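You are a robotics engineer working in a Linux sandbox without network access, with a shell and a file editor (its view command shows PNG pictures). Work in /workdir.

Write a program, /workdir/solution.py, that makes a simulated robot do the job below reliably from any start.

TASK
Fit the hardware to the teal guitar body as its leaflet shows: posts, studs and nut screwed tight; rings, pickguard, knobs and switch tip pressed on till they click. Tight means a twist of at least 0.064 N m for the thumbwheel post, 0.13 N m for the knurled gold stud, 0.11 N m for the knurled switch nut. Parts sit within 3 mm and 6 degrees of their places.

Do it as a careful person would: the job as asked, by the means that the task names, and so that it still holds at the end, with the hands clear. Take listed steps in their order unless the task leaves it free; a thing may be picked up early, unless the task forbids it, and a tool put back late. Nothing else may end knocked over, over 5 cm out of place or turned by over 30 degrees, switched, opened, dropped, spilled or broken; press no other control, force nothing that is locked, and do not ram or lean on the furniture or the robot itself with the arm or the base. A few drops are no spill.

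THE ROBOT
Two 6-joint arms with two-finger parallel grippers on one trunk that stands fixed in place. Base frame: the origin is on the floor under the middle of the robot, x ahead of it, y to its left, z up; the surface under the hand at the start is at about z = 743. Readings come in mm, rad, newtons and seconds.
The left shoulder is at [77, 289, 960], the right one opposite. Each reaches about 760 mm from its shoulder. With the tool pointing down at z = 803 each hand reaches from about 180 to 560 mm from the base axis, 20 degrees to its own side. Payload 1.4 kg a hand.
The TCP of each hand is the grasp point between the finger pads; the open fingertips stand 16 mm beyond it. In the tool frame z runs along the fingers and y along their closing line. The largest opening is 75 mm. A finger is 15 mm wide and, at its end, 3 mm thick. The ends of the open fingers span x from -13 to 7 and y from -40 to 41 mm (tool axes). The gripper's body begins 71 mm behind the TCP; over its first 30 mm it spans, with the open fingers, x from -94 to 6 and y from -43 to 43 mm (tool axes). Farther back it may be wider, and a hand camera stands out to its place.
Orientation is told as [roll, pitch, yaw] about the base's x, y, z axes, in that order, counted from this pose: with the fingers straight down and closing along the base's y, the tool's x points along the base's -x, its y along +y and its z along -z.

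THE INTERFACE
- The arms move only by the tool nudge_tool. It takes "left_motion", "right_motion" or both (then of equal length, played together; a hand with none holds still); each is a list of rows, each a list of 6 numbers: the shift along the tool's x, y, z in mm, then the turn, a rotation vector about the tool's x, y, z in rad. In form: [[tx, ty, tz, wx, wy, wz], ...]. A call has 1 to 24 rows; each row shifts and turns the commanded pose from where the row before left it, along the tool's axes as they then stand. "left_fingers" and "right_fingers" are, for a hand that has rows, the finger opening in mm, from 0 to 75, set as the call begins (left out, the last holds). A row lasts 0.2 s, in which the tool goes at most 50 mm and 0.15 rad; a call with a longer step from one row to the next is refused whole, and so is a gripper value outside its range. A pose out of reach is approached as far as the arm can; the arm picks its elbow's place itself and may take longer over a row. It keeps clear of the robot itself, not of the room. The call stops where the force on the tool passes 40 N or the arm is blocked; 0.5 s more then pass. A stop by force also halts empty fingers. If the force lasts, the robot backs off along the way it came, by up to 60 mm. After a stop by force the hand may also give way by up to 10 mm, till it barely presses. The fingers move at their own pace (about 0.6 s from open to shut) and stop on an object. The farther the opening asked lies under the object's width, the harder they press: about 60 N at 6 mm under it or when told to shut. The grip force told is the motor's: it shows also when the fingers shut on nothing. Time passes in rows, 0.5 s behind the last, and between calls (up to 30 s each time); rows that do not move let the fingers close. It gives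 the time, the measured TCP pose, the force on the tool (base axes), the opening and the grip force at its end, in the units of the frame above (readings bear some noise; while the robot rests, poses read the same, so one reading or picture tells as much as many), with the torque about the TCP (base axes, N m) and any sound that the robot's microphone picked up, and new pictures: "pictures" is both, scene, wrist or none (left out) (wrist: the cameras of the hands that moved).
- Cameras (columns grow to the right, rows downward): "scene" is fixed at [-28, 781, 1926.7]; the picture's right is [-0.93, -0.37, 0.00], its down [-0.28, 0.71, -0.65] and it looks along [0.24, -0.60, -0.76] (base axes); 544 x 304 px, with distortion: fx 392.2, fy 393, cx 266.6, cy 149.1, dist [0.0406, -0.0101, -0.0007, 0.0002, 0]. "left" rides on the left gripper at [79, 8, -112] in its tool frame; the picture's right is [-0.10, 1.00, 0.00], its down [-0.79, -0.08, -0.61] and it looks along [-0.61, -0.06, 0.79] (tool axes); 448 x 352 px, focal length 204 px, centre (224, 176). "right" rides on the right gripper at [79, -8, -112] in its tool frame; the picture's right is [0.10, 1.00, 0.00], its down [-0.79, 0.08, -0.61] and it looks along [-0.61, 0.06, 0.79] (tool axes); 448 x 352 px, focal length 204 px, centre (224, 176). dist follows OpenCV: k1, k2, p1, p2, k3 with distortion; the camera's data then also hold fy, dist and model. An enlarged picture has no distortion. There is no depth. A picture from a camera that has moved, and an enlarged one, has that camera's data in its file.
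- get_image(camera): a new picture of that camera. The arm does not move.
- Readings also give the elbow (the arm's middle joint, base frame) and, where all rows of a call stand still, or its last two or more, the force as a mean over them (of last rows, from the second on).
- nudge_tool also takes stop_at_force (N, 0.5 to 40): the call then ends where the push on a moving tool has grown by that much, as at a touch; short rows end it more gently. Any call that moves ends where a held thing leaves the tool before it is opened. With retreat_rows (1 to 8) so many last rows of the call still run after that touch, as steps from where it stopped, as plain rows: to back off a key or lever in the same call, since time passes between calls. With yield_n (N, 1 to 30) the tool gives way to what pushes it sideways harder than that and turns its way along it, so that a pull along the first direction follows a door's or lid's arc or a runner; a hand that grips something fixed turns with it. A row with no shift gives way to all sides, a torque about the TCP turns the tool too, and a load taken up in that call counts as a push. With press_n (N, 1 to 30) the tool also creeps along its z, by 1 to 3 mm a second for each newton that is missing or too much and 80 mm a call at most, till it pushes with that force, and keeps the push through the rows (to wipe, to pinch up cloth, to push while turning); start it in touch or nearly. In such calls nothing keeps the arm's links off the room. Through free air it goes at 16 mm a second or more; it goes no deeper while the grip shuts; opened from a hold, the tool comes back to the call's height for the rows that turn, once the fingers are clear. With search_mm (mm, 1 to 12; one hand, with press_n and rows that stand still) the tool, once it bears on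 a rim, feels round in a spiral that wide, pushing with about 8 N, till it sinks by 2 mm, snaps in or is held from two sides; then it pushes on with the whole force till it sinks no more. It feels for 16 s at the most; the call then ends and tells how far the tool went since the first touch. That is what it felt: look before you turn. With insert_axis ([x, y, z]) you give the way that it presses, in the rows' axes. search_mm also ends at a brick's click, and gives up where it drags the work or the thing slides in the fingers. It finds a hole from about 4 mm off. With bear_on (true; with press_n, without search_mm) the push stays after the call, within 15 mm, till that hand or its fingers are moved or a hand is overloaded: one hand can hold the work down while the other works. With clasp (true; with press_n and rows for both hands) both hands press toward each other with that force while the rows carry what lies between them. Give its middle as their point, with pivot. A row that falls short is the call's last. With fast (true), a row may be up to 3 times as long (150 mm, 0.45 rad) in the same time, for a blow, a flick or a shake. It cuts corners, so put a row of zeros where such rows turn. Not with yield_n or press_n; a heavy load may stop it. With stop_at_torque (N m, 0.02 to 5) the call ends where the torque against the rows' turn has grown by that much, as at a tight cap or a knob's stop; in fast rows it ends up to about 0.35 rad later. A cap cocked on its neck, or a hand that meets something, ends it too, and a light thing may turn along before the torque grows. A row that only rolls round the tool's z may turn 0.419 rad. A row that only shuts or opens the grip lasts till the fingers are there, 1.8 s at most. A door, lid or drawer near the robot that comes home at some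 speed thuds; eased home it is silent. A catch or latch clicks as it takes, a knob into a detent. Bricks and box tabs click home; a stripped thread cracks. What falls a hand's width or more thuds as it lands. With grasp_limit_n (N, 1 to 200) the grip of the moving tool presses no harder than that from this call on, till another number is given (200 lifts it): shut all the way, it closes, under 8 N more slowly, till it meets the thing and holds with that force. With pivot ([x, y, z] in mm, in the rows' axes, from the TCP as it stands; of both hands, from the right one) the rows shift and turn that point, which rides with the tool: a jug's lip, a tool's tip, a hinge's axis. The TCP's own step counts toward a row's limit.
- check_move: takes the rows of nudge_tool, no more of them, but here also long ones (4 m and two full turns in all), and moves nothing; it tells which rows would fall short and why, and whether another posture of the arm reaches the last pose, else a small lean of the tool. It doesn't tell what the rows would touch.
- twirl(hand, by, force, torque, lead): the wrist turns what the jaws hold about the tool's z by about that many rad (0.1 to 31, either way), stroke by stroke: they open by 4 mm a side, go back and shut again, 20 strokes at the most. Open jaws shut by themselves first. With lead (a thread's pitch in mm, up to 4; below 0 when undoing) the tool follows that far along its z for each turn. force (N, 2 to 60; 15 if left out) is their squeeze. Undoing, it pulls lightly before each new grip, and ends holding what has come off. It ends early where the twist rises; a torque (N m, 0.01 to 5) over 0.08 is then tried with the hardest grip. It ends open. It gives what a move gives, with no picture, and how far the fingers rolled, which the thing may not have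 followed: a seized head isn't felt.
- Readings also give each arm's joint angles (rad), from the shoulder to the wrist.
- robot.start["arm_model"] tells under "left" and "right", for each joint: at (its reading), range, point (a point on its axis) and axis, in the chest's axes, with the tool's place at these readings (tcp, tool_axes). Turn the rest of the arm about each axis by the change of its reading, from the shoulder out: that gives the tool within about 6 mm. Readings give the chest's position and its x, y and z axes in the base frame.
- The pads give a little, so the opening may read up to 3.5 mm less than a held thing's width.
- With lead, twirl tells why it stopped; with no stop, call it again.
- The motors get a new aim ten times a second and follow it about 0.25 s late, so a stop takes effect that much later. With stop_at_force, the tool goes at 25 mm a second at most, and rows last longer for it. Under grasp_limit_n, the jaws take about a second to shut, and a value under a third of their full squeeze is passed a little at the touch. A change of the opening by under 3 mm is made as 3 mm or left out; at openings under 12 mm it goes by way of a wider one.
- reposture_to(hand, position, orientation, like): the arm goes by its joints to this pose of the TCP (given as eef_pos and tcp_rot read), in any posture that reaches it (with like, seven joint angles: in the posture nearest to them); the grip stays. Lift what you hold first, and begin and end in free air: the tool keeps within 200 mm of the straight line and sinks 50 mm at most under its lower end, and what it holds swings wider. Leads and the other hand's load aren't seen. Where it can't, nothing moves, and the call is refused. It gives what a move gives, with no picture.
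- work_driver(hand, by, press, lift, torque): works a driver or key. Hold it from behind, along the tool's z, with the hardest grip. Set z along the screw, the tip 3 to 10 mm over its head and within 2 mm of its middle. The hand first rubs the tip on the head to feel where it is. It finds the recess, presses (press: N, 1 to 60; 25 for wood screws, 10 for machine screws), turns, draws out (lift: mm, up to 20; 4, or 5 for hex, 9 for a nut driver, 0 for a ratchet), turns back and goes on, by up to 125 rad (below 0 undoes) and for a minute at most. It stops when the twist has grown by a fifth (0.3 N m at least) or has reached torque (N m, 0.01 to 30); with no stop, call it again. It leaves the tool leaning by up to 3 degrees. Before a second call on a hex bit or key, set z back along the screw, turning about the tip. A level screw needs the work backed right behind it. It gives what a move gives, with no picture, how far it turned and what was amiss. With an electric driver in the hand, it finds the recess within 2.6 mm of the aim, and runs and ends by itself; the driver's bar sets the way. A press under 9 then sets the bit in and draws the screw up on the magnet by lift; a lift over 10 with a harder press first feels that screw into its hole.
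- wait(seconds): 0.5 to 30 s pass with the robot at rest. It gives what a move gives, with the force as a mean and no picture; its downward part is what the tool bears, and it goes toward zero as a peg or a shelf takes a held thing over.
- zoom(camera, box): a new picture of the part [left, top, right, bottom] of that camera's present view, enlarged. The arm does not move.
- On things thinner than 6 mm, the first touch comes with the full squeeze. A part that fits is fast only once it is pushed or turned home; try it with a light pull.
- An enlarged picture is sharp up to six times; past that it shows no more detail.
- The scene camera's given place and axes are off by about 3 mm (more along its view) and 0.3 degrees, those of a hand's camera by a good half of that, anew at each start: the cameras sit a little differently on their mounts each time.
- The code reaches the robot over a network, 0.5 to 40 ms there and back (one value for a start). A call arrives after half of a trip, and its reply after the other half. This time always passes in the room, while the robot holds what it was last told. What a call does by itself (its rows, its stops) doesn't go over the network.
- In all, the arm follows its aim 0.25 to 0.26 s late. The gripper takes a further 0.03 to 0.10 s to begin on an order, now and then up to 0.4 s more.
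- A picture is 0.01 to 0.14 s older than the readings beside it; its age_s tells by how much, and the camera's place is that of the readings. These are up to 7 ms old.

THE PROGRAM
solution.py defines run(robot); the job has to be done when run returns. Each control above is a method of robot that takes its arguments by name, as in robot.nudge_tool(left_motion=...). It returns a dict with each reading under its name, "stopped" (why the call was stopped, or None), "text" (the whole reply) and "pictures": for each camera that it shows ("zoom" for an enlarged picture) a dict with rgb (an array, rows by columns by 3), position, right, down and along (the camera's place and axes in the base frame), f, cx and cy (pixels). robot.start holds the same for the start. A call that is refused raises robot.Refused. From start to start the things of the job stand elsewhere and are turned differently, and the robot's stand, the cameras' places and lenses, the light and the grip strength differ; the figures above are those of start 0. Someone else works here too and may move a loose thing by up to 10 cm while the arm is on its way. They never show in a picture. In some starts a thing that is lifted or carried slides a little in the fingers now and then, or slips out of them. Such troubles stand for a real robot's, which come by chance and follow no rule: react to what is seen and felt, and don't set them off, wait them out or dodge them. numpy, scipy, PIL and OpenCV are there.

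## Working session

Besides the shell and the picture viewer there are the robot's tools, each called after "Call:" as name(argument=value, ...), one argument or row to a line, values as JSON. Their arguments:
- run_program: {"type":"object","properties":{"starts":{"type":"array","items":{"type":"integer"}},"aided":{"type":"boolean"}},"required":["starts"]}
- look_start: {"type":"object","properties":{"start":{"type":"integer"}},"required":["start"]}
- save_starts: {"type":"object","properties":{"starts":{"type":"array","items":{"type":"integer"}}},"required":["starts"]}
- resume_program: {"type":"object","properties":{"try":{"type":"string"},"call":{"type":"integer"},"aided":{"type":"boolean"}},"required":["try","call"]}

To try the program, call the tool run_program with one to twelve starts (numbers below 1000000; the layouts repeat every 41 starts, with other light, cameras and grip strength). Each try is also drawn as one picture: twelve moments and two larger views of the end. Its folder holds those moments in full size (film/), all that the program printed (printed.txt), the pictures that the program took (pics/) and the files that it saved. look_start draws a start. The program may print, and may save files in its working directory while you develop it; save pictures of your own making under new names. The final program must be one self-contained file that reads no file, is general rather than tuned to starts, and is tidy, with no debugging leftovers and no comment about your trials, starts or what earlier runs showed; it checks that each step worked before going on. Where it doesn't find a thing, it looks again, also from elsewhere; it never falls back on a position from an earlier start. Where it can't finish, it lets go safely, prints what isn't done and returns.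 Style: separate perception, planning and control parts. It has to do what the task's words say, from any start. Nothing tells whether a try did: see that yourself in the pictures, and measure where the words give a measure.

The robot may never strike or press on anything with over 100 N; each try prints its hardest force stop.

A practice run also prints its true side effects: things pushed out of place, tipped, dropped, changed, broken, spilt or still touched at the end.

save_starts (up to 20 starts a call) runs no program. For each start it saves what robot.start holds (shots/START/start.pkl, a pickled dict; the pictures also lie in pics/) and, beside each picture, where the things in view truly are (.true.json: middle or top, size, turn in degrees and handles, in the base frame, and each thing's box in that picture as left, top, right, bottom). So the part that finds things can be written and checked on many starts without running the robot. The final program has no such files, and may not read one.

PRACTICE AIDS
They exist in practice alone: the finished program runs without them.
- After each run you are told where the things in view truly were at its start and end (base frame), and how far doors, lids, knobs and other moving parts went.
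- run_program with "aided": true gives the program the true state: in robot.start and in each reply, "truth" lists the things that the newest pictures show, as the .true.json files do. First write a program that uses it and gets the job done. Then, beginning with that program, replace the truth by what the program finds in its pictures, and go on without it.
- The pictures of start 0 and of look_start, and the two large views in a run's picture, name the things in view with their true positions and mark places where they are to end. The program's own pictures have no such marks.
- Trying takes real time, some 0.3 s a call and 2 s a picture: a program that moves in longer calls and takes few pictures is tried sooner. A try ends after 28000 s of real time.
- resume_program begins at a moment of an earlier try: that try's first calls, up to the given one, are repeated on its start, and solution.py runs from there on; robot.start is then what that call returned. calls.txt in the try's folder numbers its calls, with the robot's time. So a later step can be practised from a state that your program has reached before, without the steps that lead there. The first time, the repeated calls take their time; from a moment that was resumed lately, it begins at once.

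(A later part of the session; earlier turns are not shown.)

```bash
cd /workdir; cat src/60_arm.py src/80_skills.py
```

```text
# =====================================================================================================
# CONTROL 1: one arm with soft, sticky joints, and its camera
# =====================================================================================================

STIFFNESS = np.array([80, 80, 80, 10, 10, 10]) * 1e3     # N mm / rad
FRICTION = np.array([3.3, 13, 10, 6, 7.5, 7.5]) * 1e-3   # rad by which a motor trails its aim
PLAY = np.array([2.7, 1.2, 0.8, 1.0, 1.4, 0.5]) * 1e-3   # rad by which a link trails its motor
VIEW = np.array([448, 352])


class Stopped(Trouble):
    """The robot ended a motion early."""


class Arm:
    def __init__(self, robot, side):
        self.robot, self.side, self.sign = robot, side, 1 if side == "left" else -1
        self.base = np.array([60.0, 300.0 * self.sign, 959.9])
        self.mount, self.f = camera_mount(self.sign), robot.start["pictures"][side]["f"]
        self.errors = np.zeros(12)
        self.motors, self.slack = None, np.zeros(6)
        self.lead = np.outer([-1, 1], FRICTION + PLAY)    # of the aim, at which a joint moves down or up
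        self.sounds = []
        self.held, self.grip, self.width = None, None, 0.0    # the part in the fingers, its pose and width there
        self.absorb(robot.start)
        self.aim, self.adrift = self.motors.copy(), True

    # ---- readings

    def absorb(self, reply):
        def read(name):
            return np.array(reply[f"{self.side}_{name}"], float)

        q, sign = read("joint angles"), self.sign
        motors = np.array([-sign * q[0], q[1], q[3], q[4], sign * (q[5] - np.pi / 2), sign * q[6]])
        roll, pitch, yaw = read("tcp_rot")
        by_pose = backward(self.base, shift(read("eef_pos")) @ turn(Z * yaw) @ turn(Y * pitch) @ turn(X * roll) @ DOWN)
        if np.abs(by_pose - motors).max() < 0.008:
            motors = (motors + by_pose) / 2
        if self.motors is not None:
            self.slack = np.clip(self.slack - (motors - self.motors), -PLAY, PLAY)
        self.motors, self.opening, self.moment = motors, float(read("opening")), read("moment")
        self.force = read("mean force" if f"{self.side}_mean force" in reply else "contact_force")
        self.sounds += [str(value) for name, value in reply.items() if "sound" in name or "heard" in name]
        return reply

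    @property
    def links(self):
        return self.motors + self.slack

    @property
    def angles(self):
        return self.links + self.errors[:6] + self.errors[6:12] * (self.links - USUAL_ANGLES)

    @property
    def tool(self):
        return forward(self.base, self.angles)

    def as_read(self, angles):
        return USUAL_ANGLES + (angles - self.errors[:6] - USUAL_ANGLES) / (1 + self.errors[6:12])

    # ---- pictures

    @property
    def screens(self):
        return hand_solids(self.tool, self.opening)

    def finder(self, tool=None):
        """A blank picture with the whole view's geometry."""
        return Picture(np.zeros((*VIEW[::-1], 0)), self.f, VIEW / 2, (self.tool if tool is None else tool) @ self.mount)

    def picture(self, middle=VIEW / 2, zoom=1.0):
        half = VIEW / zoom / 2
        middle = np.clip(middle, half, VIEW - half)
        if zoom > 1.05:
            shot = self.robot.zoom(camera=self.side, box=np.r_[middle - half, middle + half].tolist())["pictures"]["zoom"]
        else:
            shot = self.robot.get_image(camera=self.side)["pictures"][self.side]
        return Picture(shot["rgb"], shot["f"], (shot["cx"], shot["cy"]), self.tool @ self.mount, self.screens)

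    def picture_of(self, points, margin):
        """The closest picture that shows the points with so many mm around them."""
        finder = self.finder()
        pixels = np.clip(finder.project(points), 0, VIEW)
        extent = np.ptp(pixels, axis=0) + 2 * margin * self.f / max(np.median(finder.depth(points)), 50)
        return self.picture((pixels.min(0) + pixels.max(0)) / 2, np.clip((VIEW / extent).min(), 1, 6))

    def panorama(self, zoom=4):
        """The half of the view that the hand leaves free, pieced together from enlarged pictures."""
        tiles = [self.picture(VIEW * (column + 0.5, row + 0.5) / zoom, zoom * 0.99)
                 for row in range((zoom + 1) // 2) for column in range(zoom)]
        return pieced_together(self.picture(), tiles)

    # ---- motion

    def synchronise(self):
        """Give the robot an absolute aim, since rows only ever move it by differences."""
        pose = forward(self.base, self.aim)
        orientation = Rotation.from_matrix((pose @ DOWN)[:3, :3]).as_euler("xyz").tolist()
        try:
            reply = self.robot.reposture_to(hand=self.side, position=origin(pose).tolist(), orientation=orientation)
        except self.robot.Refused:
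            return
        self.adrift = bool(self.absorb(reply)["stopped"])

    def rows(self, aims):
        poses = forward(self.base, np.vstack([self.aim, aims]))
        steps = np.linalg.inv(poses[:-1]) @ poses[1:]
        return np.c_[steps[:, :3, 3], Rotation.from_matrix(steps[:, :3, :3]).as_rotvec()]

    def play(self, aims, opening=None, **options):
        """Send aims for the motors, a fifth of a second each."""
        aims = np.clip(aims, RANGES[:, 0] + 0.004, RANGES[:, 1] - 0.004)
        sizes = np.linalg.norm(self.rows(aims).reshape(-1, 2, 3), axis=2) / [48, 0.146]
        aims = np.vstack([np.linspace(a, b, int(size) + 2)[1:] for a, b, size in zip([self.aim, *aims], aims, sizes.max(1))])
        if opening is not None:
            options[f"{self.side}_fingers"] = float(np.clip(opening, 0, 75))
        for part in np.array_split(aims, -(-len(aims) // 24)):
            reply = self.absorb(self.robot.nudge_tool(**{f"{self.side}_motion": self.rows(part).tolist()}, **options))
            self.aim = part[-1]
            failure = reply["stopped"] or next((name for name in reply if "out of reach" in name), None)
            if failure:
                self.aim, self.adrift = self.motors.copy(), True
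                raise Stopped(f"the {self.side} arm: {failure}")

    def aims_for(self, path):
        """Aims that lead the joints through a path by as much as their friction and play take up."""
        path = self.as_read(np.asarray(path))
        lead, leads = self.aim - self.links, []
        for step in np.diff(np.vstack([self.links, path]), axis=0):
            lead = np.clip(np.clip(lead, *self.lead) + step * np.ptp(self.lead, axis=0) / 0.001, *self.lead)
            leads.append(lead)
        return path + leads, lead

    def follow(self, path, opening=None, rest=1, free=True, **options):
        """Move through true joint angles; in free air, learn from how far the joints trailed."""
        aims, lead = self.aims_for(path)
        before = self.links
        self.play(np.vstack([aims] + [aims[-1]] * rest), opening, **options)
        if free and rest:
            for way, sign in enumerate((-1, 1)):
                moving = (lead == self.lead[way]) & (sign * (self.as_read(path[-1]) - before) > 0.0008)
                short = np.where(moving, np.clip(self.aim - self.links - lead, -FRICTION, FRICTION), 0)
                self.lead[way] += 0.6 * short
                self.lead[1 - way] += 0.3 * short
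            half = np.clip(np.diff(self.lead, axis=0)[0] / 2, 0.5 * (FRICTION + PLAY), 1.8 * (FRICTION + PLAY))
            self.lead = np.clip(self.lead.mean(0), -2 * FRICTION, 2 * FRICTION) + np.outer([-1, 1], half)

    def line(self, start, end, speed):
        """Angles along a straight line that is eased in and out; speed is in mm a row."""
        span = max(length(origin(end) - origin(start)), 150 * length(rotvec(end @ inverse(start))))
        path = backward(self.base, np.array([blend(start, end, share) for share in eased(span / speed)]))
        if leeway(self.as_read(path)).min() < -0.02:
            raise Trouble(f"a pose is out of the {self.side} arm's reach")
        return path

    def glide(self, pose, speed=12.0, **options):
        self.follow(self.line(self.tool, pose, speed), **options)

    def push(self, pose, point, force):
        """Aim so far beyond a pose that the joints' springs press a point of the tool down with a force (N)."""
        angles = backward(self.base, pose)
        give = -force * jacobian_at(self.base, angles, point)[2] / STIFFNESS
        aim = self.as_read(angles) + give + np.clip(give, -FRICTION, FRICTION)
        self.play(np.vstack([np.linspace(self.aim, aim, 7)[1:], aim, aim]))
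# =====================================================================================================
# CONTROL 3: taking, placing, pressing and screwing
# =====================================================================================================

class Lost(Trouble):
    """A part is not where it was thought to be."""


class Hand:
    """What one arm can do with a part."""

    def __init__(self, robot, arm):
        self.robot, self.arm, self.bench = robot, arm, robot.bench

    def take(self, part, grasp, width):
        arm, kind = self.arm, part.kind
        tips = apply(part.pose @ grasp, FINGERTIP)[:, 2].min()
        over = apply(part.pose, kind.shape.corners)[:, 2].max() - tips + 5
        self.robot.travel(arm, shift(Z * (over + 35)) @ part.pose @ grasp, 75)
        if not sight_part(arm, self.bench, part, 16):
            raise Lost(f"the {kind.name} is not where it was")
        for height, tolerance in ((over, 2.0), (0, 0.8)):
            for attempt in range(4):
                arm.glide(shift(Z * height) @ part.pose @ grasp, 7, opening=None if attempt or not height else width + 2 * PICK_GAP)
                if not sight_part(arm, self.bench, part, 5):
                    raise Lost(f"the {kind.name} has moved")
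                say(' take', height, apply(inverse(arm.tool) @ shift(Z * height) @ part.pose @ grasp, PAD) - PAD, arm.force)  #D
                if length(apply(shift(Z * height) @ part.pose @ grasp, PAD) - apply(arm.tool, PAD)) < tolerance:
                    break
        arm.play([arm.aim], 0, grasp_limit_n=45)
        say(' closed', arm.opening, arm.force)  #D
        if not -4 < arm.opening - width < 2:
            raise Lost(f"the fingers missed the {kind.name}")
        arm.held, arm.width = part, width
        arm.grip = inverse(arm.tool) @ part.pose
        arm.grip = shift(-Y * apply(arm.grip @ grasp, PAD)[1]) @ arm.grip
        arm.glide(shift(Z * 12) @ arm.tool, 5)
        sight_grip(arm, 1.0)

    def look(self, seat, loose=1.0):
        """The held part's pose in its seat's frame."""
        arm = self.arm
        near = [s for s in self.bench.guitar.solids if length(s.middle - origin(seat)) < 70]
        picture, _ = sight_grip(arm, 0.5, [s.moved(self.bench.body) for s in near + [BODY_SLAB]])
        sight_body(arm, self.bench, origin(seat), loose, [picture])
        error = inverse(self.bench.body @ seat) @ arm.tool @ arm.grip
        say(' at', six(error), 'F', arm.force, 'M', arm.moment, 'open', arm.opening)  #D
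        return error

    def hold_at(self, seat, height, speed=5.0, **options):
        self.arm.glide(self.bench.body @ seat @ shift(Z * height) @ inverse(self.arm.grip), speed, **options)

    def align(self, seat, height, tolerance):
        shape = self.arm.held.kind.shape
        for _ in range(6):
            self.hold_at(seat, height)
            error = self.look(seat)
            if length(origin(error)[:2]) + abs(heading(error)) * shape.radius * bool(self.arm.held.kind.folds) < tolerance:
                break

    def bring(self, seat):
        arm, kind = self.arm, self.arm.held.kind
        seat = inverse(self.bench.body) @ handiest(arm, self.bench.body @ seat, self.bench.relief(arm.held), RELEASE_GAP)
        self.robot.travel(arm, self.bench.body @ seat @ shift(Z * (kind.entry + 14)) @ inverse(arm.grip))
        self.look(seat, 4)
        self.align(seat, kind.entry + 5, 1.0)
        self.align(seat, kind.entry + 1.5, 0.4)
        return seat

    def stroke(self, seat, start, end, height, **options):
        """Turn the hand about a seat's axis, from one angle to another."""
        arm = self.arm
        angles = np.linspace(start, end, int(abs(end - start) / 0.135) + 2)[1:]
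        tools = np.array([self.bench.body @ seat @ shift(Z * height) @ turn(Z * angle) for angle in angles]) @ inverse(arm.grip)
        arm.follow(backward(arm.base, tools), **options)

    def screw(self, seat, height):
        arm, bench, part = self.arm, self.bench, self.arm.held
        opening, axis = arm.width + 2 * PICK_GAP, origin(bench.body @ seat)
        last, first = turning_range(arm, arm.tool, axis, opening, bench.relief(part))
        angle, turned = 0.0, 0.0
        say('range', last, first)  #D
        while turned < 45:
            before = arm.tool
            try:
                self.stroke(seat, angle, last, height - (0.5 if turned else 3), rest=0, free=False, stop_at_torque=0.25)
                turned, height, angle = turned + angle - last, height - (angle - last) / (2 * np.pi), last
            except Stopped:
                now = heading(inverse(bench.body @ seat) @ arm.tool @ arm.grip)
                now = (angle + last) / 2 + wrap(now - (angle + last) / 2)
                turned, angle = turned + angle - now, now
                height = self.look(seat)[2, 3]
                for _ in range(6):
                    self.stroke(seat, angle, angle - 0.03, height, rest=0, free=False)
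                    angle -= 0.03
                    say('  twist', turned, (arm.aim - arm.motors)[5] * 1e3, arm.moment, arm.force)  #D
                    if arm.moment[2] > 0.25:
                        return
            say(' stroke', turned, arm.moment, arm.force, arm.opening)  #D
            arm.play([arm.aim], opening)
            self.stroke(seat, angle, first, height)
            angle = first
            sight_body(arm, bench, origin(seat), 1.0)
            self.stroke(seat, angle, angle, height)
            arm.play([arm.aim], 0, grasp_limit_n=45)
            height = self.look(seat)[2, 3]
        raise Trouble(f"the {part.kind.name} does not get tight")

    def put_down(self, target):
        arm, bench, part = self.arm, self.bench, self.arm.held
        target = handiest(arm, target, bench.relief(part), PICK_GAP)
        tool = target @ inverse(arm.grip)
        self.robot.travel(arm, shift(Z * 25) @ tool)
        sight_grip(arm)
        tool = target @ inverse(arm.grip)
        arm.glide(shift(Z * 7) @ tool, 6)
        for k in range(3):
            arm.glide(shift(-Z * 4 * k) @ tool, 2, free=False)
            say(' down', -4 * k, six(arm.tool @ arm.grip @ inverse(target))[3:], origin(arm.tool) - origin(tool), arm.force)  #D
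        arm.push(arm.tool, origin(arm.tool), 0)
        part.pose = arm.tool @ arm.grip
        self.let_go()
        sight_part(arm, bench, part, 10)

    def let_go(self):
        arm = self.arm
        arm.play([arm.aim], arm.width + 2 * RELEASE_GAP)
        arm.held = None
        arm.glide(shift(Z * 35) @ arm.tool, 7)
```

```bash
cd /workdir; cat src/40_bench.py src/45_closeup.py src/50_planning.py
```

```text
# =====================================================================================================
# PERCEPTION 4: what lies where on the bench, and how high things stand there
# =====================================================================================================

CELL, GRID_CORNER, GRID_SIZE = 2.0, np.array([-60.0, -860.0]), np.array([500, 880])
GRID = GRID_CORNER + CELL * np.dstack(np.meshgrid(*map(np.arange, GRID_SIZE), indexing="ij"))
RACK_HEIGHT, CLUTTER_HEIGHT, TALL = 13.5, 28.0, 600.0
MAT = oblong(470, 340, x=-38)
TRUNK_FRONT, TRUNK_TOP = 105.0, 930.0


def cells(points):
    index = np.clip(np.rint((points[..., :2] - GRID_CORNER) / CELL), 0, GRID_SIZE - 1).astype(np.int32)
    return index[..., 0], index[..., 1]


def disc(radius):
    return cv2.getStructuringElement(cv2.MORPH_ELLIPSE, (2 * round(radius / CELL) + 1,) * 2)


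def footprint(outline):
    return cv2.fillPoly(np.zeros(GRID_SIZE, np.uint8), [np.stack(cells(outline)[::-1], 1)], 1) > 0


def grown(mask, radius):
    return cv2.distanceTransform(np.uint8(~mask), cv2.DIST_L2, 5) * CELL <= radius


def shrunk(mask, radius):
    return ~grown(~mask, radius)


class Relief:
    """Heights on the grid."""

    def __init__(self, heights, solids=()):
        heights = np.float32(heights).copy()
        for solid in solids:
            corners = np.stack(cells(solid.corners)[::-1], 1)
            low, high = corners.min(0), corners.max(0) + 1
            window = heights[low[1]:high[1], low[0]:high[0]]
            top = cv2.fillConvexPoly(np.zeros_like(window), cv2.convexHull(corners - low), solid.corners[:, 2].max())
            np.maximum(window, top, out=window)
        self.maps = {0: heights}

    def widened(self, margin):
        if margin not in self.maps:
            self.maps[margin] = cv2.dilate(self.maps[0], disc(margin))
        return self.maps[margin]

    def clearance(self, points, margin):
        """How high a set of points is over everything within a margin of them."""
        return (points[..., 2] - self.widened(margin)[cells(points)]).min(-1)


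class Part:
    """One piece of hardware. It has no pose while it is not known where it is, and a seat once it is fitted."""

    def __init__(self, kind):
        self.kind, self.pose, self.seat = kind, None, None

    @property
    def middle(self):
        return apply(self.pose, self.kind.shape.middle)

    @property
    def solids(self):
        return [] if self.pose is None else self.kind.shape.placed(self.pose)


def overlap(a, b):
    """Whether two parts or finds cannot both be where they seem to be."""
    small, large = sorted((a, b), key=lambda thing: thing.kind.shape.radius)
    if large.kind is RING and small.kind.shape.radius < 25:
        return False
    outline = cv2.convexHull(np.float32(apply(large.pose, large.kind.shape.corners)[:, :2]))[:, 0]
    return inside(outline, small.middle) > -2


def assign(parts, finds, least):
    """Give parts the poses of the finds that suit them best, taken all together."""
    places = []
    for find in sorted(finds, key=lambda f: -f.merit - 0.003 * f.kind.shape.radius):
        place = next((place for place in places if overlap(place[0], find)), None)
        if place is None:
            places.append([find])
        elif find.kind.shape.radius > 0.6 * place[0].kind.shape.radius:
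            place.append(find)
    options = [[[find for find in place if find.kind is part.kind] for place in places] for part in parts]
    scores = np.array([[sum(w * find.merit for w, find in zip((1, 0.1), fitting)) for fitting in row] for row in options])
    for row, column in zip(*linear_sum_assignment(np.maximum(scores.reshape(len(parts), -1), least), maximize=True)):
        if scores[row, column] > least:
            parts[row].pose = options[row][column][0].pose
            say('  assigned', parts[row].kind.name, scores[row, column], parts[row].middle, lean(parts[row].pose))  #D


class Bench:
    """All that is known of the workplace."""

    def __init__(self, body):
        self.body, self.table = body, body[2, 3] - BODY_HEIGHT
        self.parts = [Part(kind) for kind, _ in STEPS]
        self.seen, self.green, self.covered = np.zeros((3, *GRID_SIZE), bool)
        self.ground = np.full(GRID_SIZE, self.table + CLUTTER_HEIGHT)
        self.guitar = Shape().add(BODY, np.eye(4))

    @property
    def missing(self):
        return [part for part in self.parts if part.pose is None]

    def solids(self, without=None):
        return [solid for part in self.parts if part is not without for solid in part.solids]

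    def on_body(self, outline):
        return apply(self.body, np.c_[outline, np.zeros(len(outline))])

    def move_body(self, pose):
        self.body = pose
        for part in self.parts:
            if part.seat is not None:
                part.pose = pose @ part.seat

    def record_fitted(self, part, seat):
        part.seat, part.pose = seat, self.body @ seat
        self.guitar.add(part.kind.shape, seat)

    def take_stock(self, pictures):
        """Look for the missing parts on the table: first standing as they should, then lying any way."""
        area = ~footprint(self.on_body(body_rim())) & (GRID[..., 0] > 150) & (GRID[..., 0] < 830)
        finds = []
        for toppled, least in ((False, 0.72), (True, 0.5)):
            kinds = list(dict.fromkeys(part.kind for part in self.missing))
            for picture in pictures if kinds else ():
                finds += search(kinds, picture, self.table, lambda points: area[cells(points)], self.solids(), toppled)
            known = [part for part in self.parts if part.pose is not None]
            if kinds:
                assign(self.missing, [find for find in finds if not any(overlap(find, part) for part in known)], least)

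    def chart(self, pictures):
        """Work out the heights of everything but the guitar and its parts, from where the table is not bare."""
        points = np.dstack([GRID, np.full(GRID_SIZE, self.table)])
        for picture in pictures:
            pixels = np.clip(picture.project(points), -1e4, 1e4) / 4
            seen = picture.shows(points) & (sample(picture.clear, pixels) > 0.5)
            green = sample(np.float32(Palette(picture)(picture.pyramid[2])[..., GREEN]), pixels) > 0.3
            self.seen |= seen
            self.green |= seen & green
            self.covered |= seen & ~green & (sample(picture.clear_of(self.solids()), pixels) > 0.5)
        mat = footprint(self.on_body(MAT))
        bare = grown(shrunk(self.green, 4), 4) | mat
        tall = grown(shrunk(~bare, 48), 64) & ~bare
        near, far = cells(np.array([[150, 0], [340, 0]]))[0]
        table_begins = near + (~tall[near:far]).argmax(0)
        before_table = (np.arange(GRID_SIZE[0])[:, None] < table_begins) & (~tall[near:far]).any(0)
        things = grown(shrunk(self.covered & ~bare & ~tall, 3), 3)
        _, labels, boxes, _ = cv2.connectedComponentsWithStats(np.uint8(grown(things, 10)))
        heights = np.where(boxes[:, 2:4].max(1) * CELL > 160, RACK_HEIGHT, CLUTTER_HEIGHT)[labels]
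        self.ground = self.table + np.select([before_table, tall, things], [0, TALL, heights], 0)

    def relief(self, without=None):
        heights = np.where(footprint(self.on_body(body_rim())), self.body[2, 3], self.ground)
        heights = np.maximum(heights, np.where(GRID[..., 0] < TRUNK_FRONT, TRUNK_TOP, 0))
        return Relief(heights, BODY.placed(self.body) + self.solids(without))

    def free_spots(self, part):
        """Places, some way apart, on the table or the body's top where a part can be put down with room round it."""
        heights = self.relief(part).widened(0)
        top = footprint(self.on_body(body_rim())) & ~footprint(self.on_body(oblong(330, 96, x=5)))
        flat = (self.green & (heights < self.table + 0.5)) | (shrunk(top, 4) & (heights < self.body[2, 3] + 0.5))
        room = cv2.distanceTransform(np.uint8(flat), cv2.DIST_L2, 5) * CELL - part.kind.shape.radius
        room = np.where((GRID[..., 0] < 620) & (np.abs(GRID[..., 1]) < 620), np.minimum(room, 30), 0)
        spots = []
        while room.max() > 6:
            cell = np.unravel_index(room.argmax(), room.shape)
            spots.append(np.r_[GRID[cell], heights[cell]])
            cv2.circle(room, (int(cell[1]), int(cell[0])), int(55 / CELL), 0, -1)
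        return spots
# =====================================================================================================
# PERCEPTION 5: close looks with a hand's camera
# =====================================================================================================

def sight_part(arm, bench, part, reach):
    """Look at a loose part that may be reach (mm) from where it is thought to be; tell whether it was there."""
    kind, far = part.kind, reach > 6
    picture = arm.picture_of(apply(part.pose, kind.shape.corners), reach + 8)
    screens = [solid for solid in bench.solids(part) if length(solid.middle - part.middle) < 90]
    guesses = variations(kind, part.pose, (0.06,) * far)
    find = locate(kind, guesses, picture, Palette(picture), reach, (4, 0.05) if far else (1.5, 0.03), screens)
    say('  part', reach, 'sup', find.support, 'hue', find.hue, 'merit', find.merit, 'moved', find.middle - part.middle, 'lean', lean(find.pose), 'foot', find.pose[2, 3] - bench.table)  #D
    keep('part', picture, kind=kind.name, pose=find.pose, guess=part.pose, tool=arm.tool, reach=reach)  #D
    if find.merit > 0.4:
        part.pose = settled(kind, find.pose)
    return find.merit > 0.4


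def settled(kind, pose):
    """A pose that leans by no more than the pictures can tell, set upright."""
    middle = apply(pose, kind.shape.middle)
    return turn_about(middle, swing(pose[:3, 2], Z)) @ pose if lean(pose) * kind.shape.radius < 1.0 else pose


def sight_grip(arm, loose=0.5, screens=()):
    """Measure how the held part sits in the fingers; return the picture and how well it fits."""
    shape, tool = arm.held.kind.shape, arm.tool
    picture = arm.picture_of(apply(tool @ arm.grip, shape.corners), 7)
    axes = np.kron(np.eye(2), tool[:3, :3])
    prior = axes @ np.diag((loose * np.array([1, 0.6, 1, 0.015, 0.05, 0.015])) ** -2) @ axes.T
    per_mm = picture.f / 145
    reaches = [round(reach * per_mm) for reach in (3, 1.6, 0.9) if reach < 2 * loose] + [4, 3]
    sighting = fit(shape, tool @ arm.grip, [picture], screens, prior, reaches)
    say('  grip', 'sup', sighting.support, 'change', six(inverse(arm.grip) @ inverse(tool) @ sighting.pose), 'y', apply(inverse(tool) @ sighting.pose, shape.middle))  #D
    keep('grip', picture, kind=arm.held.kind.name, pose=sighting.pose, guess=tool @ arm.grip, tool=tool)  #D
    arm.grip, arm.held.pose = inverse(tool) @ sighting.pose, sighting.pose
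    return picture, sighting.support


def sight_body(arm, bench, place, loose, close=()):
    """Measure the body's pose round a place on it."""
    picture = arm.picture_of(apply(bench.body, [place]), 60)
    screens = [] if arm.held is None else arm.held.kind.shape.placed(arm.tool @ arm.grip)
    guess = bench.body
    if loose > 2:
        guess = EdgeField(picture, 150 / picture.f).slide(bench.guitar, guess, screens, 3 * loose)[1]
    level = turn_about(apply(guess, place), swing(guess[:3, 2], Z)) @ guess
    sighting = fit(bench.guitar, guess, [picture], screens, (loose, (0.006, 0.006, 0.02)), (9, 5, 3), level, place)
    if close:
        sighting = fit(bench.guitar, sighting.pose, [picture, *close], screens, (loose, (0.006, 0.006, 0.02)), (3,), level, place)
    say('  body', 'sup', sighting.support, 'moved', apply(sighting.pose, place) - apply(bench.body, place), np.degrees(rotvec(sighting.pose @ inverse(level))), 'sd', sighting.spread[:3])  #D
    keep('body', picture, pose=sighting.pose, guess=guess, tool=arm.tool)  #D
    if sighting.support < 0.35:
        raise Trouble("the body is not where it was")
    bench.move_body(sighting.pose)
# =====================================================================================================
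# PLANNING: which hand takes a part how, where it is put down on the way, and the paths between
# =====================================================================================================

PAD = np.array([-0.3, 0, 11.5])     # the middle of a fingertip's pad
FINGERTIP = np.array([(-4.8, 0, 16.3), (5.0, 0, 16.3)])
PICK_GAP, RELEASE_GAP = 5.0, 2.5    # between each open finger and the part
MOVE_COST = 4.0                     # of putting a part down and taking it again


def points_on(solid, pitch):
    """Points on a solid's surface, about a pitch apart."""
    shares = np.array([(i, j, 24 - i - j) for i in range(25) for j in range(25 - i)]) / 24
    points = np.vstack([solid.corners, *(shares @ solid.corners[ConvexHull(solid.corners).simplices])])
    spaced = np.unique(np.rint(points / pitch), axis=0, return_index=True)[1]
    return points[np.union1d(spaced, np.arange(len(solid.corners)))]


FINGER_POINTS = np.vstack([points_on(FINGERS[1][0], 7), points_on(FINGERS[1][1], 25)])
BULK_POINTS = np.vstack([points_on(solid, 40) for solid in (
    PALM, Solid([(x, y, z) for x in (-90, 4) for y in (-42, 42) for z in (-210, -101)]),
    Solid([(79 + x, y, -112 + z) for x, z in ((4, 12), (-14, -2), (8, -30), (26, -12)) for y in (-25, 25)]))])


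def finger_points(opening):
    one = FINGER_POINTS + Y * np.minimum(opening, 75)[..., None, None] / 2
    return np.concatenate([one, one * [1, -1, 1]], -2)


def carried_by(tools, points):
    return points @ np.swapaxes(tools[..., :3, :3], -1, -2) + tools[..., None, :3, 3]


def tilt_of(tools):
    return np.arctan2(-tools[..., 2, 0], -tools[..., 2, 2])


def elbow_room(arm, tools):
    """How freely the arm can still move about these poses (rad); a nearly straight elbow counts as a limit."""
    angles = arm.as_read(backward(arm.base, tools))
    return np.minimum(leeway(angles), np.nan_to_num(angles[..., 2] - 0.5) / 2)


def pose_costs(arm, tools, opening, relief):
    """How awkward each tool pose is; infinite where it is out of reach or touches something."""
    room, tilt, side = elbow_room(arm, tools), tilt_of(tools), np.abs(tools[..., 2, 1])
    possible = (room > 0.03) & (tilt > -0.85) & (tilt < 1.0) & (side < 0.45)
    possible[possible] = elbow_room(arm, shift(0, 0, 45) @ tools[possible]) > 0
    cost = (30 * np.maximum(0.3 - room, 0) ** 2 + 4 * tilt ** 2 + 30 * side ** 2)[possible]
    fingers = carried_by(tools[possible], finger_points(np.broadcast_to(opening, possible.shape)[possible]))
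    bulk = carried_by(tools[possible], BULK_POINTS)
    for points, margin, headroom, penalty in ((fingers, 0, -1.5, np.inf), (fingers, 2, -1.5, 3), (fingers, 6, -1.5, 0.7),
                                              (bulk, 4, 2, np.inf), (bulk, 12, 7, 3), (bulk, 24, 14, 1)):
        cost += np.where(relief.clearance(points, margin) < headroom, penalty, 0)
    costs = np.full(possible.shape, np.inf)
    costs[possible] = cost
    return costs


@cache
def grasps_of(kind):
    """Tool poses in a part's frame, their widths, and costs that grow away from the part's middle."""
    grasps = []
    for x, y, yaw, width in kind.grips:
        for tilt in np.radians(np.arange(-180, 180, 5)):
            hand = hand_pose(0 * Z, yaw, tilt) @ shift(-PAD)
            height = kind.floor + max(-apply(hand, FINGERTIP)[:, 2].min(), 4)
            grasps.append((shift(x, y, height) @ hand, width, np.hypot(x, y) / 12 + 5 * (not 6 < width < 60)))
    return [np.array(column) for column in zip(*grasps)]


def look_alikes(kind, pose):
    """The poses that a part's symmetry makes equal to this one."""
    if not kind.folds and lean(pose) > 0.05:
        pose = pose @ turn(Z * np.arctan2(pose[2, 1], pose[2, 0]))
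    count = kind.folds or 24
    return np.array([pose @ turn(Z * 2 * np.pi * k / count) for k in range(count)])


class Station:
    """A pose of a part; for each arm and grasp, the cost of holding it there and the tool pose that does it."""

    def __init__(self, kind, pose, arms, relief, table, fitting=False):
        grasps, widths, grasp_costs = grasps_of(kind)
        tools = look_alikes(kind, pose)[:, None] @ grasps
        foot = apply(pose, kind.shape.corners)[:, 2].min()
        tools[..., 2, 3] += np.clip(foot + 0.8 * (kind.floor > 0) - carried_by(tools, FINGERTIP)[..., 2].min(-1), 0, 3.5)
        openings = widths + 2 * (RELEASE_GAP if fitting else PICK_GAP)
        afloat = shift(0, 0, max(table - foot, 0)) @ tools
        costs = np.array([pose_costs(arm, afloat, openings, relief) for arm in arms]) + grasp_costs / 2
        if fitting:
            costs += (40 if kind.torque else 15) * tilt_of(tools) ** 2 + grasp_costs
        self.pose, self.costs = pose, costs.min(1)
        self.tools = tools[costs.argmin(1), np.arange(len(grasps))]


class Move:
    """One arm takes a part by a grasp (the tool's pose in the part's frame) and brings it to a target."""

    def __init__(self, arm, grasp, width, target, last):
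        self.arm, self.grasp, self.width, self.target, self.last = arm, grasp, width, target, last


def resting_poses(bench, part):
    """Poses in which a part might be put down between two moves."""
    kind = part.kind
    ways = [(yaw, 0) for yaw in np.arange(0, 2 * np.pi / (kind.folds or 12), np.pi / 6)]
    if lean(part.pose) > 0.8 and not kind.folds:
        ways += [(yaw, kind.lying[0]) for yaw in np.arange(8) * np.pi / 4 if len(kind.lying)]
    return [resting(kind, spot, *way) for spot in bench.free_spots(part) for way in ways
            if spot[2] < bench.table + 1 or not way[1]]


def next_move(bench, arms, part, goal=None):
    """The first move of the cheapest chain that takes a part to its goal or, with none, out of the way."""
    kind, relief = part.kind, bench.relief(part)
    start = Station(kind, part.pose, arms, relief, bench.table)
    stations = [] if goal is None else [Station(kind, goal, arms, relief, bench.table, fitting=True)]
    if goal is None or (start.costs + stations[0].costs).min() > start.costs.min() + stations[0].costs.min() + MOVE_COST:
        stations += [Station(kind, pose, arms, relief, bench.table) for pose in resting_poses(bench, part)]
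    if not stations:
        raise Trouble(f"there is no room to put the {kind.name} down")
    costs = np.array([station.costs for station in stations])
    remaining = np.array([length(origin(station.pose) - part.middle) / 400 for station in stations])
    if goal is not None:
        stopover = remaining + MOVE_COST * (2 if kind in (POST, STUD) else 1)
        remaining = np.r_[0, np.full(len(stations) - 1, np.inf)]
        for _ in range(3):
            onward = (costs + remaining[:, None, None]).min(0)
            remaining = np.minimum(remaining, (costs + onward).min((1, 2)) + stopover)
    totals = start.costs + costs + remaining[:, None, None]
    station, arm, grasp = np.unravel_index(totals.argmin(), totals.shape)
    say('plan', kind.name, 'n', len(stations), 'total', totals.min(), 'pick', start.costs[arm, grasp], 'put', costs[station, arm, grasp], arms[arm].side, 'tilt', tilt_of(start.tools[arm, grasp]), tilt_of(stations[station].tools[arm, grasp]), 'from', part.middle, 'to', station, origin(stations[station].pose), 'mins', start.costs.min(1), costs[0].min(1))  #D
    if np.isinf(totals.min()):
        raise Trouble(f"the hands have no way to move the {kind.name}")
    return Move(arms[arm], inverse(part.pose) @ start.tools[arm, grasp], grasps_of(kind)[1][grasp], stations[station].pose,
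                goal is not None and station == 0)


def handiest(arm, target, relief, gap):
    """Of the poses that are equal to a target, the one to which the arm best brings the part as it holds it."""
    targets = look_alikes(arm.held.kind, target)
    for rise in (0, 2, 5):
        costs = pose_costs(arm, shift(Z * rise) @ targets @ inverse(arm.grip), arm.width + 2 * gap, relief)
        if np.isfinite(costs.min()):
            return targets[costs.argmin()]
    raise Trouble(f"the {arm.held.kind.name} cannot be put there as it is held")


def paced(arm, path, speed):
    """A dense path of angles, cut into rows that are eased in and out; speed is in mm a row."""
    places = forward(arm.base, path)[:, :3, 3]
    steps = np.maximum(np.linalg.norm(np.diff(places, axis=0), axis=1), 300 * np.abs(np.diff(path, axis=0)).max(1))
    along = np.r_[0, np.cumsum(steps + 1e-6)]
    return np.column_stack([np.interp(eased(along[-1] / speed) * along[-1], along, joint) for joint in path.T])


def route(arm, goal, relief, load, opening, speed):
    """Angles that take the tool to a pose: over what is low, and round what is tall."""
    start, end = arm.angles, backward(arm.base, goal)
    if leeway(arm.as_read(end)) < -0.02:
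        raise Trouble(f"a pose is out of the {arm.side} arm's reach")
    points = np.vstack([finger_points(opening), BULK_POINTS, load])
    tucked = [np.r_[angles[0], 0.25, 1.8, 1.09, 0, 0] for angles in (start, (start + end) / 2, end)]
    options = []
    for vias in ([], tucked[1:2], tucked[:1], tucked[2:], tucked[::2]):
        stops = [start, *vias, end]
        tools = forward(arm.base, np.vstack([np.linspace(a, b, 60) for a, b in zip(stops, stops[1:])]))
        for margin in (12, 4, 0):
            lift = np.maximum(16 - relief.clearance(carried_by(tools, points), margin), 0)
            scrapes = (lift > 200).sum()
            lift[lift > 200] = 0
            lift = np.minimum(np.maximum.accumulate(lift), np.maximum.accumulate(lift[::-1])[::-1])
            window = np.lib.stride_tricks.sliding_window_view
            lift = window(window(np.pad(lift, 16, "edge"), 17).max(1), 17).mean(1)
            raised = tools.copy()
            raised[:, 2, 3] += lift
            path = backward(arm.base, raised)
            if leeway(arm.as_read(path)).min() > -0.15:
                options.append((scrapes * 3 + len(vias) + (12 - margin) / 2, len(options), path))
        if options and min(options)[0] <= len(vias):
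            break
    if not options:
        raise Trouble(f"the {arm.side} arm has no free way")
    path = min(options)[2]
    legs = [np.linspace(start, path[0], 8), path, np.linspace(path[-1], end, 8)]
    return np.vstack([paced(arm, leg, speed) for leg in legs if np.ptp(leg, axis=0).max() > 1e-4] + [end])


def viewpoint(arm, eye, yaw, tilt, relief=None):
    """The tool pose nearest to a wished place of its camera that the arm can take."""
    changes = np.random.default_rng(0).normal(size=(600, 5)) * np.linspace(0, 4, 600)[:, None]
    tools = np.array([hand_pose(eye + 40 * c[:3], yaw + 0.2 * c[3], tilt + 0.08 * c[4]) for c in changes])
    tools = tools @ shift(-origin(arm.mount))
    good = (elbow_room(arm, tools) > 0.06) & (tools[:, 2, 3] > BODY_LEVEL + 65) & (tools[:, 0, 3] > 230)
    if relief is not None:
        good &= relief.clearance(carried_by(tools, np.vstack([finger_points(75), BULK_POINTS])), 24) > 20
    if not good.any():
        raise Trouble(f"the {arm.side} arm cannot look from there")
    return tools[good][np.argmin((changes[good] ** 2).sum(1))]


def turning_range(arm, tool, axis, opening, relief):
    """How far the tool can turn from a pose, clockwise (below 0) and back, about an upright axis through a point."""
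    step, limits = 0.1, []
    for way in (-1, 1):
        tools = np.array([turn_about(axis, Z * way * step * k) @ tool for k in range(1, 40)])
        good = pose_costs(arm, tools, opening, relief) - 4 * tilt_of(tools) ** 2 < 2.9
        good &= elbow_room(arm, tools) > min(0.12, elbow_room(arm, tool) - 0.02)
        limits.append(way * step * np.cumprod(good).sum())
    return limits
```

```bash
cd /workdir; cat src/70_survey.py dev/lib.py dev/spy.py dev/head.txt dev/ed.py dev/n.sh; cat solution.py | tail -50; ls runs | tail -30
```

```text
# =====================================================================================================
# CONTROL 2: moving about the bench, and looking it over
# =====================================================================================================

class Robot:
    """Both arms and the bench. One arm works at a time, while the other is parked."""

    def __init__(self, robot):
        self.arms = self.left, self.right = [Arm(robot, side) for side in ("left", "right")]
        self.bench = None

    def travel(self, arm, goal, opening=None):
        for other in self.arms:
            if other is not arm:
                self.park(other)
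        self.move(arm, goal, opening)

    def park(self, arm):
        pose = hand_pose([270, 350 if arm is self.left else -310, 960])
        if length(origin(arm.tool) - origin(pose)) > 30:
            self.move(arm, pose)

    def move(self, arm, goal, opening=None):
        if arm.adrift:
            arm.synchronise()
        relief = Relief(np.full(GRID_SIZE, BODY_LEVEL)) if self.bench is None else self.bench.relief(arm.held)
        load = np.zeros((0, 3)) if arm.held is None else apply(arm.grip, arm.held.kind.shape.corners)
        widest = max(arm.opening, opening or 0)
        arm.follow(route(arm, goal, relief, load, widest, 30 if arm.held is None else 22), opening, rest=2)


class Surveyor:
    """Finds the body, the errors of the arms and the parts."""

    CALIBRATION_VIEWS = [(0, 0, 290, 0, 0.1), (40, 40, 190, -1.4, 0), (-40, -50, 190, -0.7, 0.4),
                         (-40, 40, 180, 0, -0.2), (30, -30, 250, 0.7, 0.4), (0, 30, 190, 1.4, 0)]

    def __init__(self, robot):
        self.robot = robot
        self.views = {arm: [] for arm in robot.arms}

    def note_view(self, arm, sighting, picture):
        self.views[arm].append((arm.links, inverse(sighting.pose) @ picture.camera))
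        body, errors = fit_arms(self.views)
        for each in errors:
            each.errors = errors[each]
        return body

    def first_sight(self):
        for arm, eye in ((self.robot.right, (250, -170, 1110)), (self.robot.left, (250, 60, 1110)),
                         (self.robot.right, (350, -220, 1130))):
            self.robot.travel(arm, viewpoint(arm, np.array(eye), 0, 0.05))
            picture = arm.picture()
            sighting = find_body(picture)
            if sighting.support > 0.55:
                return self.note_view(arm, sighting, picture)
        raise Trouble("the guitar body is not to be seen")

    def calibrate(self):
        for arm in self.robot.arms:
            arm.mount = fit_mount(arm.picture_of(apply(arm.tool, fingers_shape(75).edges[:, :3]), 6), arm.mount, arm.opening)
        body = self.first_sight()
        for arm, along in ((self.robot.right, -20), (self.robot.left, -130)):
            for x, y, distance, roll, tilt in self.CALIBRATION_VIEWS:
                middle = apply(body, [along + x, y, 0])
                yaw = np.arctan2(*(middle - arm.base)[1::-1]) + roll
                eye = apply(hand_pose(middle, yaw, tilt), distance * np.array([0.3, 0, -0.954]))
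                self.robot.travel(arm, viewpoint(arm, eye, yaw, tilt))
                picture = arm.picture((VIEW[0] / 2, 0), 1.3)
                sighting = match_body(body, picture, 40)
                if sighting.support < 0.55:
                    sighting = find_body(picture)
                say(arm.side, 'cal', sighting.support, origin(sighting.pose) - origin(body))  #D
                if sighting.support > 0.55:
                    body = self.note_view(arm, sighting, picture)
            if len(self.views[arm]) < 3:
                raise Trouble(f"the {arm.side} camera does not see the body")
        self.robot.bench = Bench(body)

    def look_over(self):
        robot, bench = self.robot, self.robot.bench
        x, y = bench.body[:2, 3]
        pictures = []
        for arm, *eye, yaw, tilt in [(robot.left, x, y + 230, 1.5, 0.1), (robot.left, x - 20, y + 420, 0, 0.2),
                                     (robot.left, x, y + 600, -1.5, 0.1), (robot.left, 200, y + 420, 0, 0),
                                     (robot.right, x, y - 130, -1.5, 0.1), (robot.right, x - 20, y - 300, 0, 0.2),
                                     (robot.right, 200, y - 300, 0, 0)]:
            robot.travel(arm, viewpoint(arm, np.r_[eye, bench.table + 350], yaw, tilt))
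            pictures.append(arm.panorama())
            keep('survey', pictures[-1], G=bench.body, side=arm.side)  #D
        bench.take_stock(pictures)
        bench.chart(pictures)
import glob,sys,os
for _f in sorted(glob.glob(os.environ.get('SRC','/workdir/src')+'/*.py')):
    exec(compile(open(_f).read(),_f,'exec'),globals())
import pickle,time,json
np.set_printoptions(precision=2,suppress=True,linewidth=200)
cv2.setNumThreads(1)
def topic(p):
    c=np.eye(4);c[:3,:3]=Rotation.from_matrix(np.stack([p['right'],p['down'],p['along']],1)).as_matrix();c[:3,3]=p['position']
    return Picture(p['rgb'],p['f'],(p['cx'],p['cy']),c)
def draw(pic,items,screens=(),k=1,crop=None,flip=True):
    im=cv2.resize(pic.rgb[...,::-1],None,fx=k,fy=k,interpolation=cv2.INTER_CUBIC)
    U=[]
    for n,(sh,pose) in enumerate(items):
        P,T,S=sh.outline_from(pose,pic.eye,[*screens,*pic.hand],pic.shows)
        if not len(P): continue
        a=pic.project(P-T*S[:,None]*.25)*k-.5;b=pic.project(P+T*S[:,None]*.25)*k-.5;U.append(a)
        for u,v in zip(a,b): cv2.line(im,tuple(map(int,u*16)),tuple(map(int,v*16)),[(0,0,255),(255,0,255),(255,0,0)][n%3],1,cv2.LINE_AA,4)
    if crop and U:
        c=(U[0].min(0)+U[0].max(0))/2;im=cv2.getRectSubPix(im,crop,(float(int(c[0])),float(int(c[1]))))
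    return np.ascontiguousarray(im[::-1,::-1] if flip else im)
SPY=None
def say(*a):
    a=[round(float(x),2) if isinstance(x,(float,np.floating)) else x for x in a]
    SPY.say(*a) if SPY else print(*a)
def pack(p): return (cv2.imencode('.jpg',p.rgb[...,::-1],[1,97,cv2.IMWRITE_JPEG_SAMPLING_FACTOR,0x111111])[1],p.f,p.centre,p.camera,[s.corners for s in p.hand])
def unpack(t): return Picture(np.ascontiguousarray(cv2.imdecode(t[0],1)[...,::-1]),*t[1:4],[Solid(c) for c in t[4]])
def keep(tag,p,**kw):
    if SPY: pickle.dump(dict(tag=tag,n=SPY.n,pic=pack(p),**kw),SPY.pics);SPY.pics.flush()
KINDS={k.name:k for k,_ in STEPS}
def six(T): return np.r_[origin(T),np.degrees(rotvec(T))]
"""dev wrapper: logs calls and pictures of the run into its folder"""
import lib
from lib import *
class Spy:
    def __init__(s,robot):
        s._r=robot;s.start=robot.start;s.Refused=robot.Refused;s.n=0;s.T={};s.t0=time.time();s.last=robot.start;s.t=0;s.truth=robot.start.get('truth')
        s.out=open('notes.txt','w');s.calls=open('calls.pkl','wb');s.pics=open('pics.pkl','wb');s.np=0;lib.SPY=s
    def say(s,*a): print('[%d %.0fs]'%(s.n,s.t),*[round(x,2) if isinstance(x,float) else x for x in a],file=s.out,flush=True)
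    def __getattr__(s,name):
        def call(**kw):
            t=time.time();s.n+=1
            try: r=getattr(s._r,name)(**kw)
            except s.Refused as e: s.say('REFUSED',name,e);raise
            dt=time.time()-t;e=s.T.setdefault(name,[0,0]);e[0]+=1;e[1]+=dt;s.last=r;s.t=r.get('t',s.t);s.truth=r.get('truth') or s.truth
            pickle.dump((s.n,name,kw,dt,{k:v for k,v in r.items() if k not in('pictures','text')}),s.calls)
            odd={k:v for k,v in r.items() if not k.startswith(('left_','right_','chest')) and k not in('t','text','pictures','truth','taken') and 'joints allow' not in k and 'f, cx' not in k and v is not None}
            if odd and name!='check_move': s.say('   >>',name,odd)
            return r
        return call
    def done(s):
        s.say('real %.0f cpu %.0f'%(time.time()-s.t0,time.process_time()),{k:(v[0],round(v[1])) for k,v in s.T.items()});s.calls.close();s.pics.close()
def load(f):
    o=[];f=open(f,'rb')
    while 1:
        try:o.append(pickle.load(f))
        except Exception: return o

class _P(pickle.Pickler):
    def persistent_id(s,o): return 'robot' if isinstance(o,Spy) else o.name if isinstance(o,Kind) else None
def checkpoint(R,tag):
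    _P(open(f'state_{lib.SPY.n}.pkl','wb')).dump(R);say('CHECKPOINT',tag,lib.SPY.n)
def restore(spy,run,n):
    class U(pickle.Unpickler):
        def persistent_load(s,i): return spy if i=='robot' else KINDS[i]
    R=U(open(f'/workdir/runs/{run}/state_{n}.pkl','rb')).load()
    if spy: spy.n=n
    return R
def truth(name): return [(t['centre'],t.get('tilt'),t.get('yaw'),t['foot_top_z']) for t in lib.SPY.truth or [] if name in t['name']]
import sys; sys.path.insert(0,'/workdir/dev')
from spy import *
import traceback
def run(robot):
    robot=Spy(robot)
    try: work(robot)
    except Exception: say(traceback.format_exc())
    finally: robot.done()
import glob
def sub(f,*pairs):
    p=glob.glob(f'/workdir/src/{f}*')[0] if '/' not in f else f;s=open(p).read()
    for a,b in zip(pairs[::2],pairs[1::2]):
        if isinstance(a,tuple):
            i=s.index(a[0]);j=s.index(a[1],i+1) if a[1] else len(s);s=s[:i]+b+s[j:]
        else:
            assert s.count(a)==1,(s.count(a),a);s=s.replace(a,b)
    open(p,'w').write(s)
#!/bin/bash
# n.sh run [exclude-regex] [width]
cat /workdir/runs/$1*/notes.txt | grep -Ev "${2:-^$}" | sed 's/  */ /g; s/\[ /[/g' | cut -c1-${3:-170}
import sys; sys.path.insert(0,'/workdir/dev')
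from spy import *
import traceback
def run(robot):
    robot=Spy(robot)
    try: work(robot)
    except Exception: say(traceback.format_exc())
    finally: robot.done()
def work(robot):
    R=restore(robot,'012_start1',103);a=R.left;rng=np.random.default_rng(0);O={}
    R.travel(a,hand_pose([545,330,830],1.5));a.play([a.aim]*3);q0=a.motors.copy()
    def rec(k,aims,**kw): a.play(aims,**kw);O.setdefault(k,[]).append((np.array(aims)-q0,a.motors-q0,a.force,a.moment))
    a.play([q0]*2)
    for s in np.r_[0:42:1.5,42:-48:-1.5,-48:10:1.5]: rec('ramp',[q0+s*1e-3*np.array([.5,1,1,.7,.7,.7])])
    for name,n,hi,lo in (('d1',16,3.5,1.0),('d2',10,5,1.5),('d3',12,2.2,2.2)):
        for i in range(16):
            t=q0+rng.uniform(-8,8,6)*1e-3
            rec(name,[t+FRICTION*A*(-1)**k for k,A in enumerate(np.linspace(hi,lo,n))]+[t])
    for i in range(30): rec('jump',[q0+rng.uniform(-1,1,6)*FRICTION*4]*2)
    pickle.dump(O,open('O.pkl','wb'))
002_start0
003_start1
004_start1
005_start1
006_start1
007_start1
008_start1
009_start2
009_start4
010_start1
010_start2
010_start4
011_start1
011_start11
011_start15
011_start2
011_start3
011_start7
012_start1
013_start1
014_start1
015_start1
016_start1
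017_start1
```

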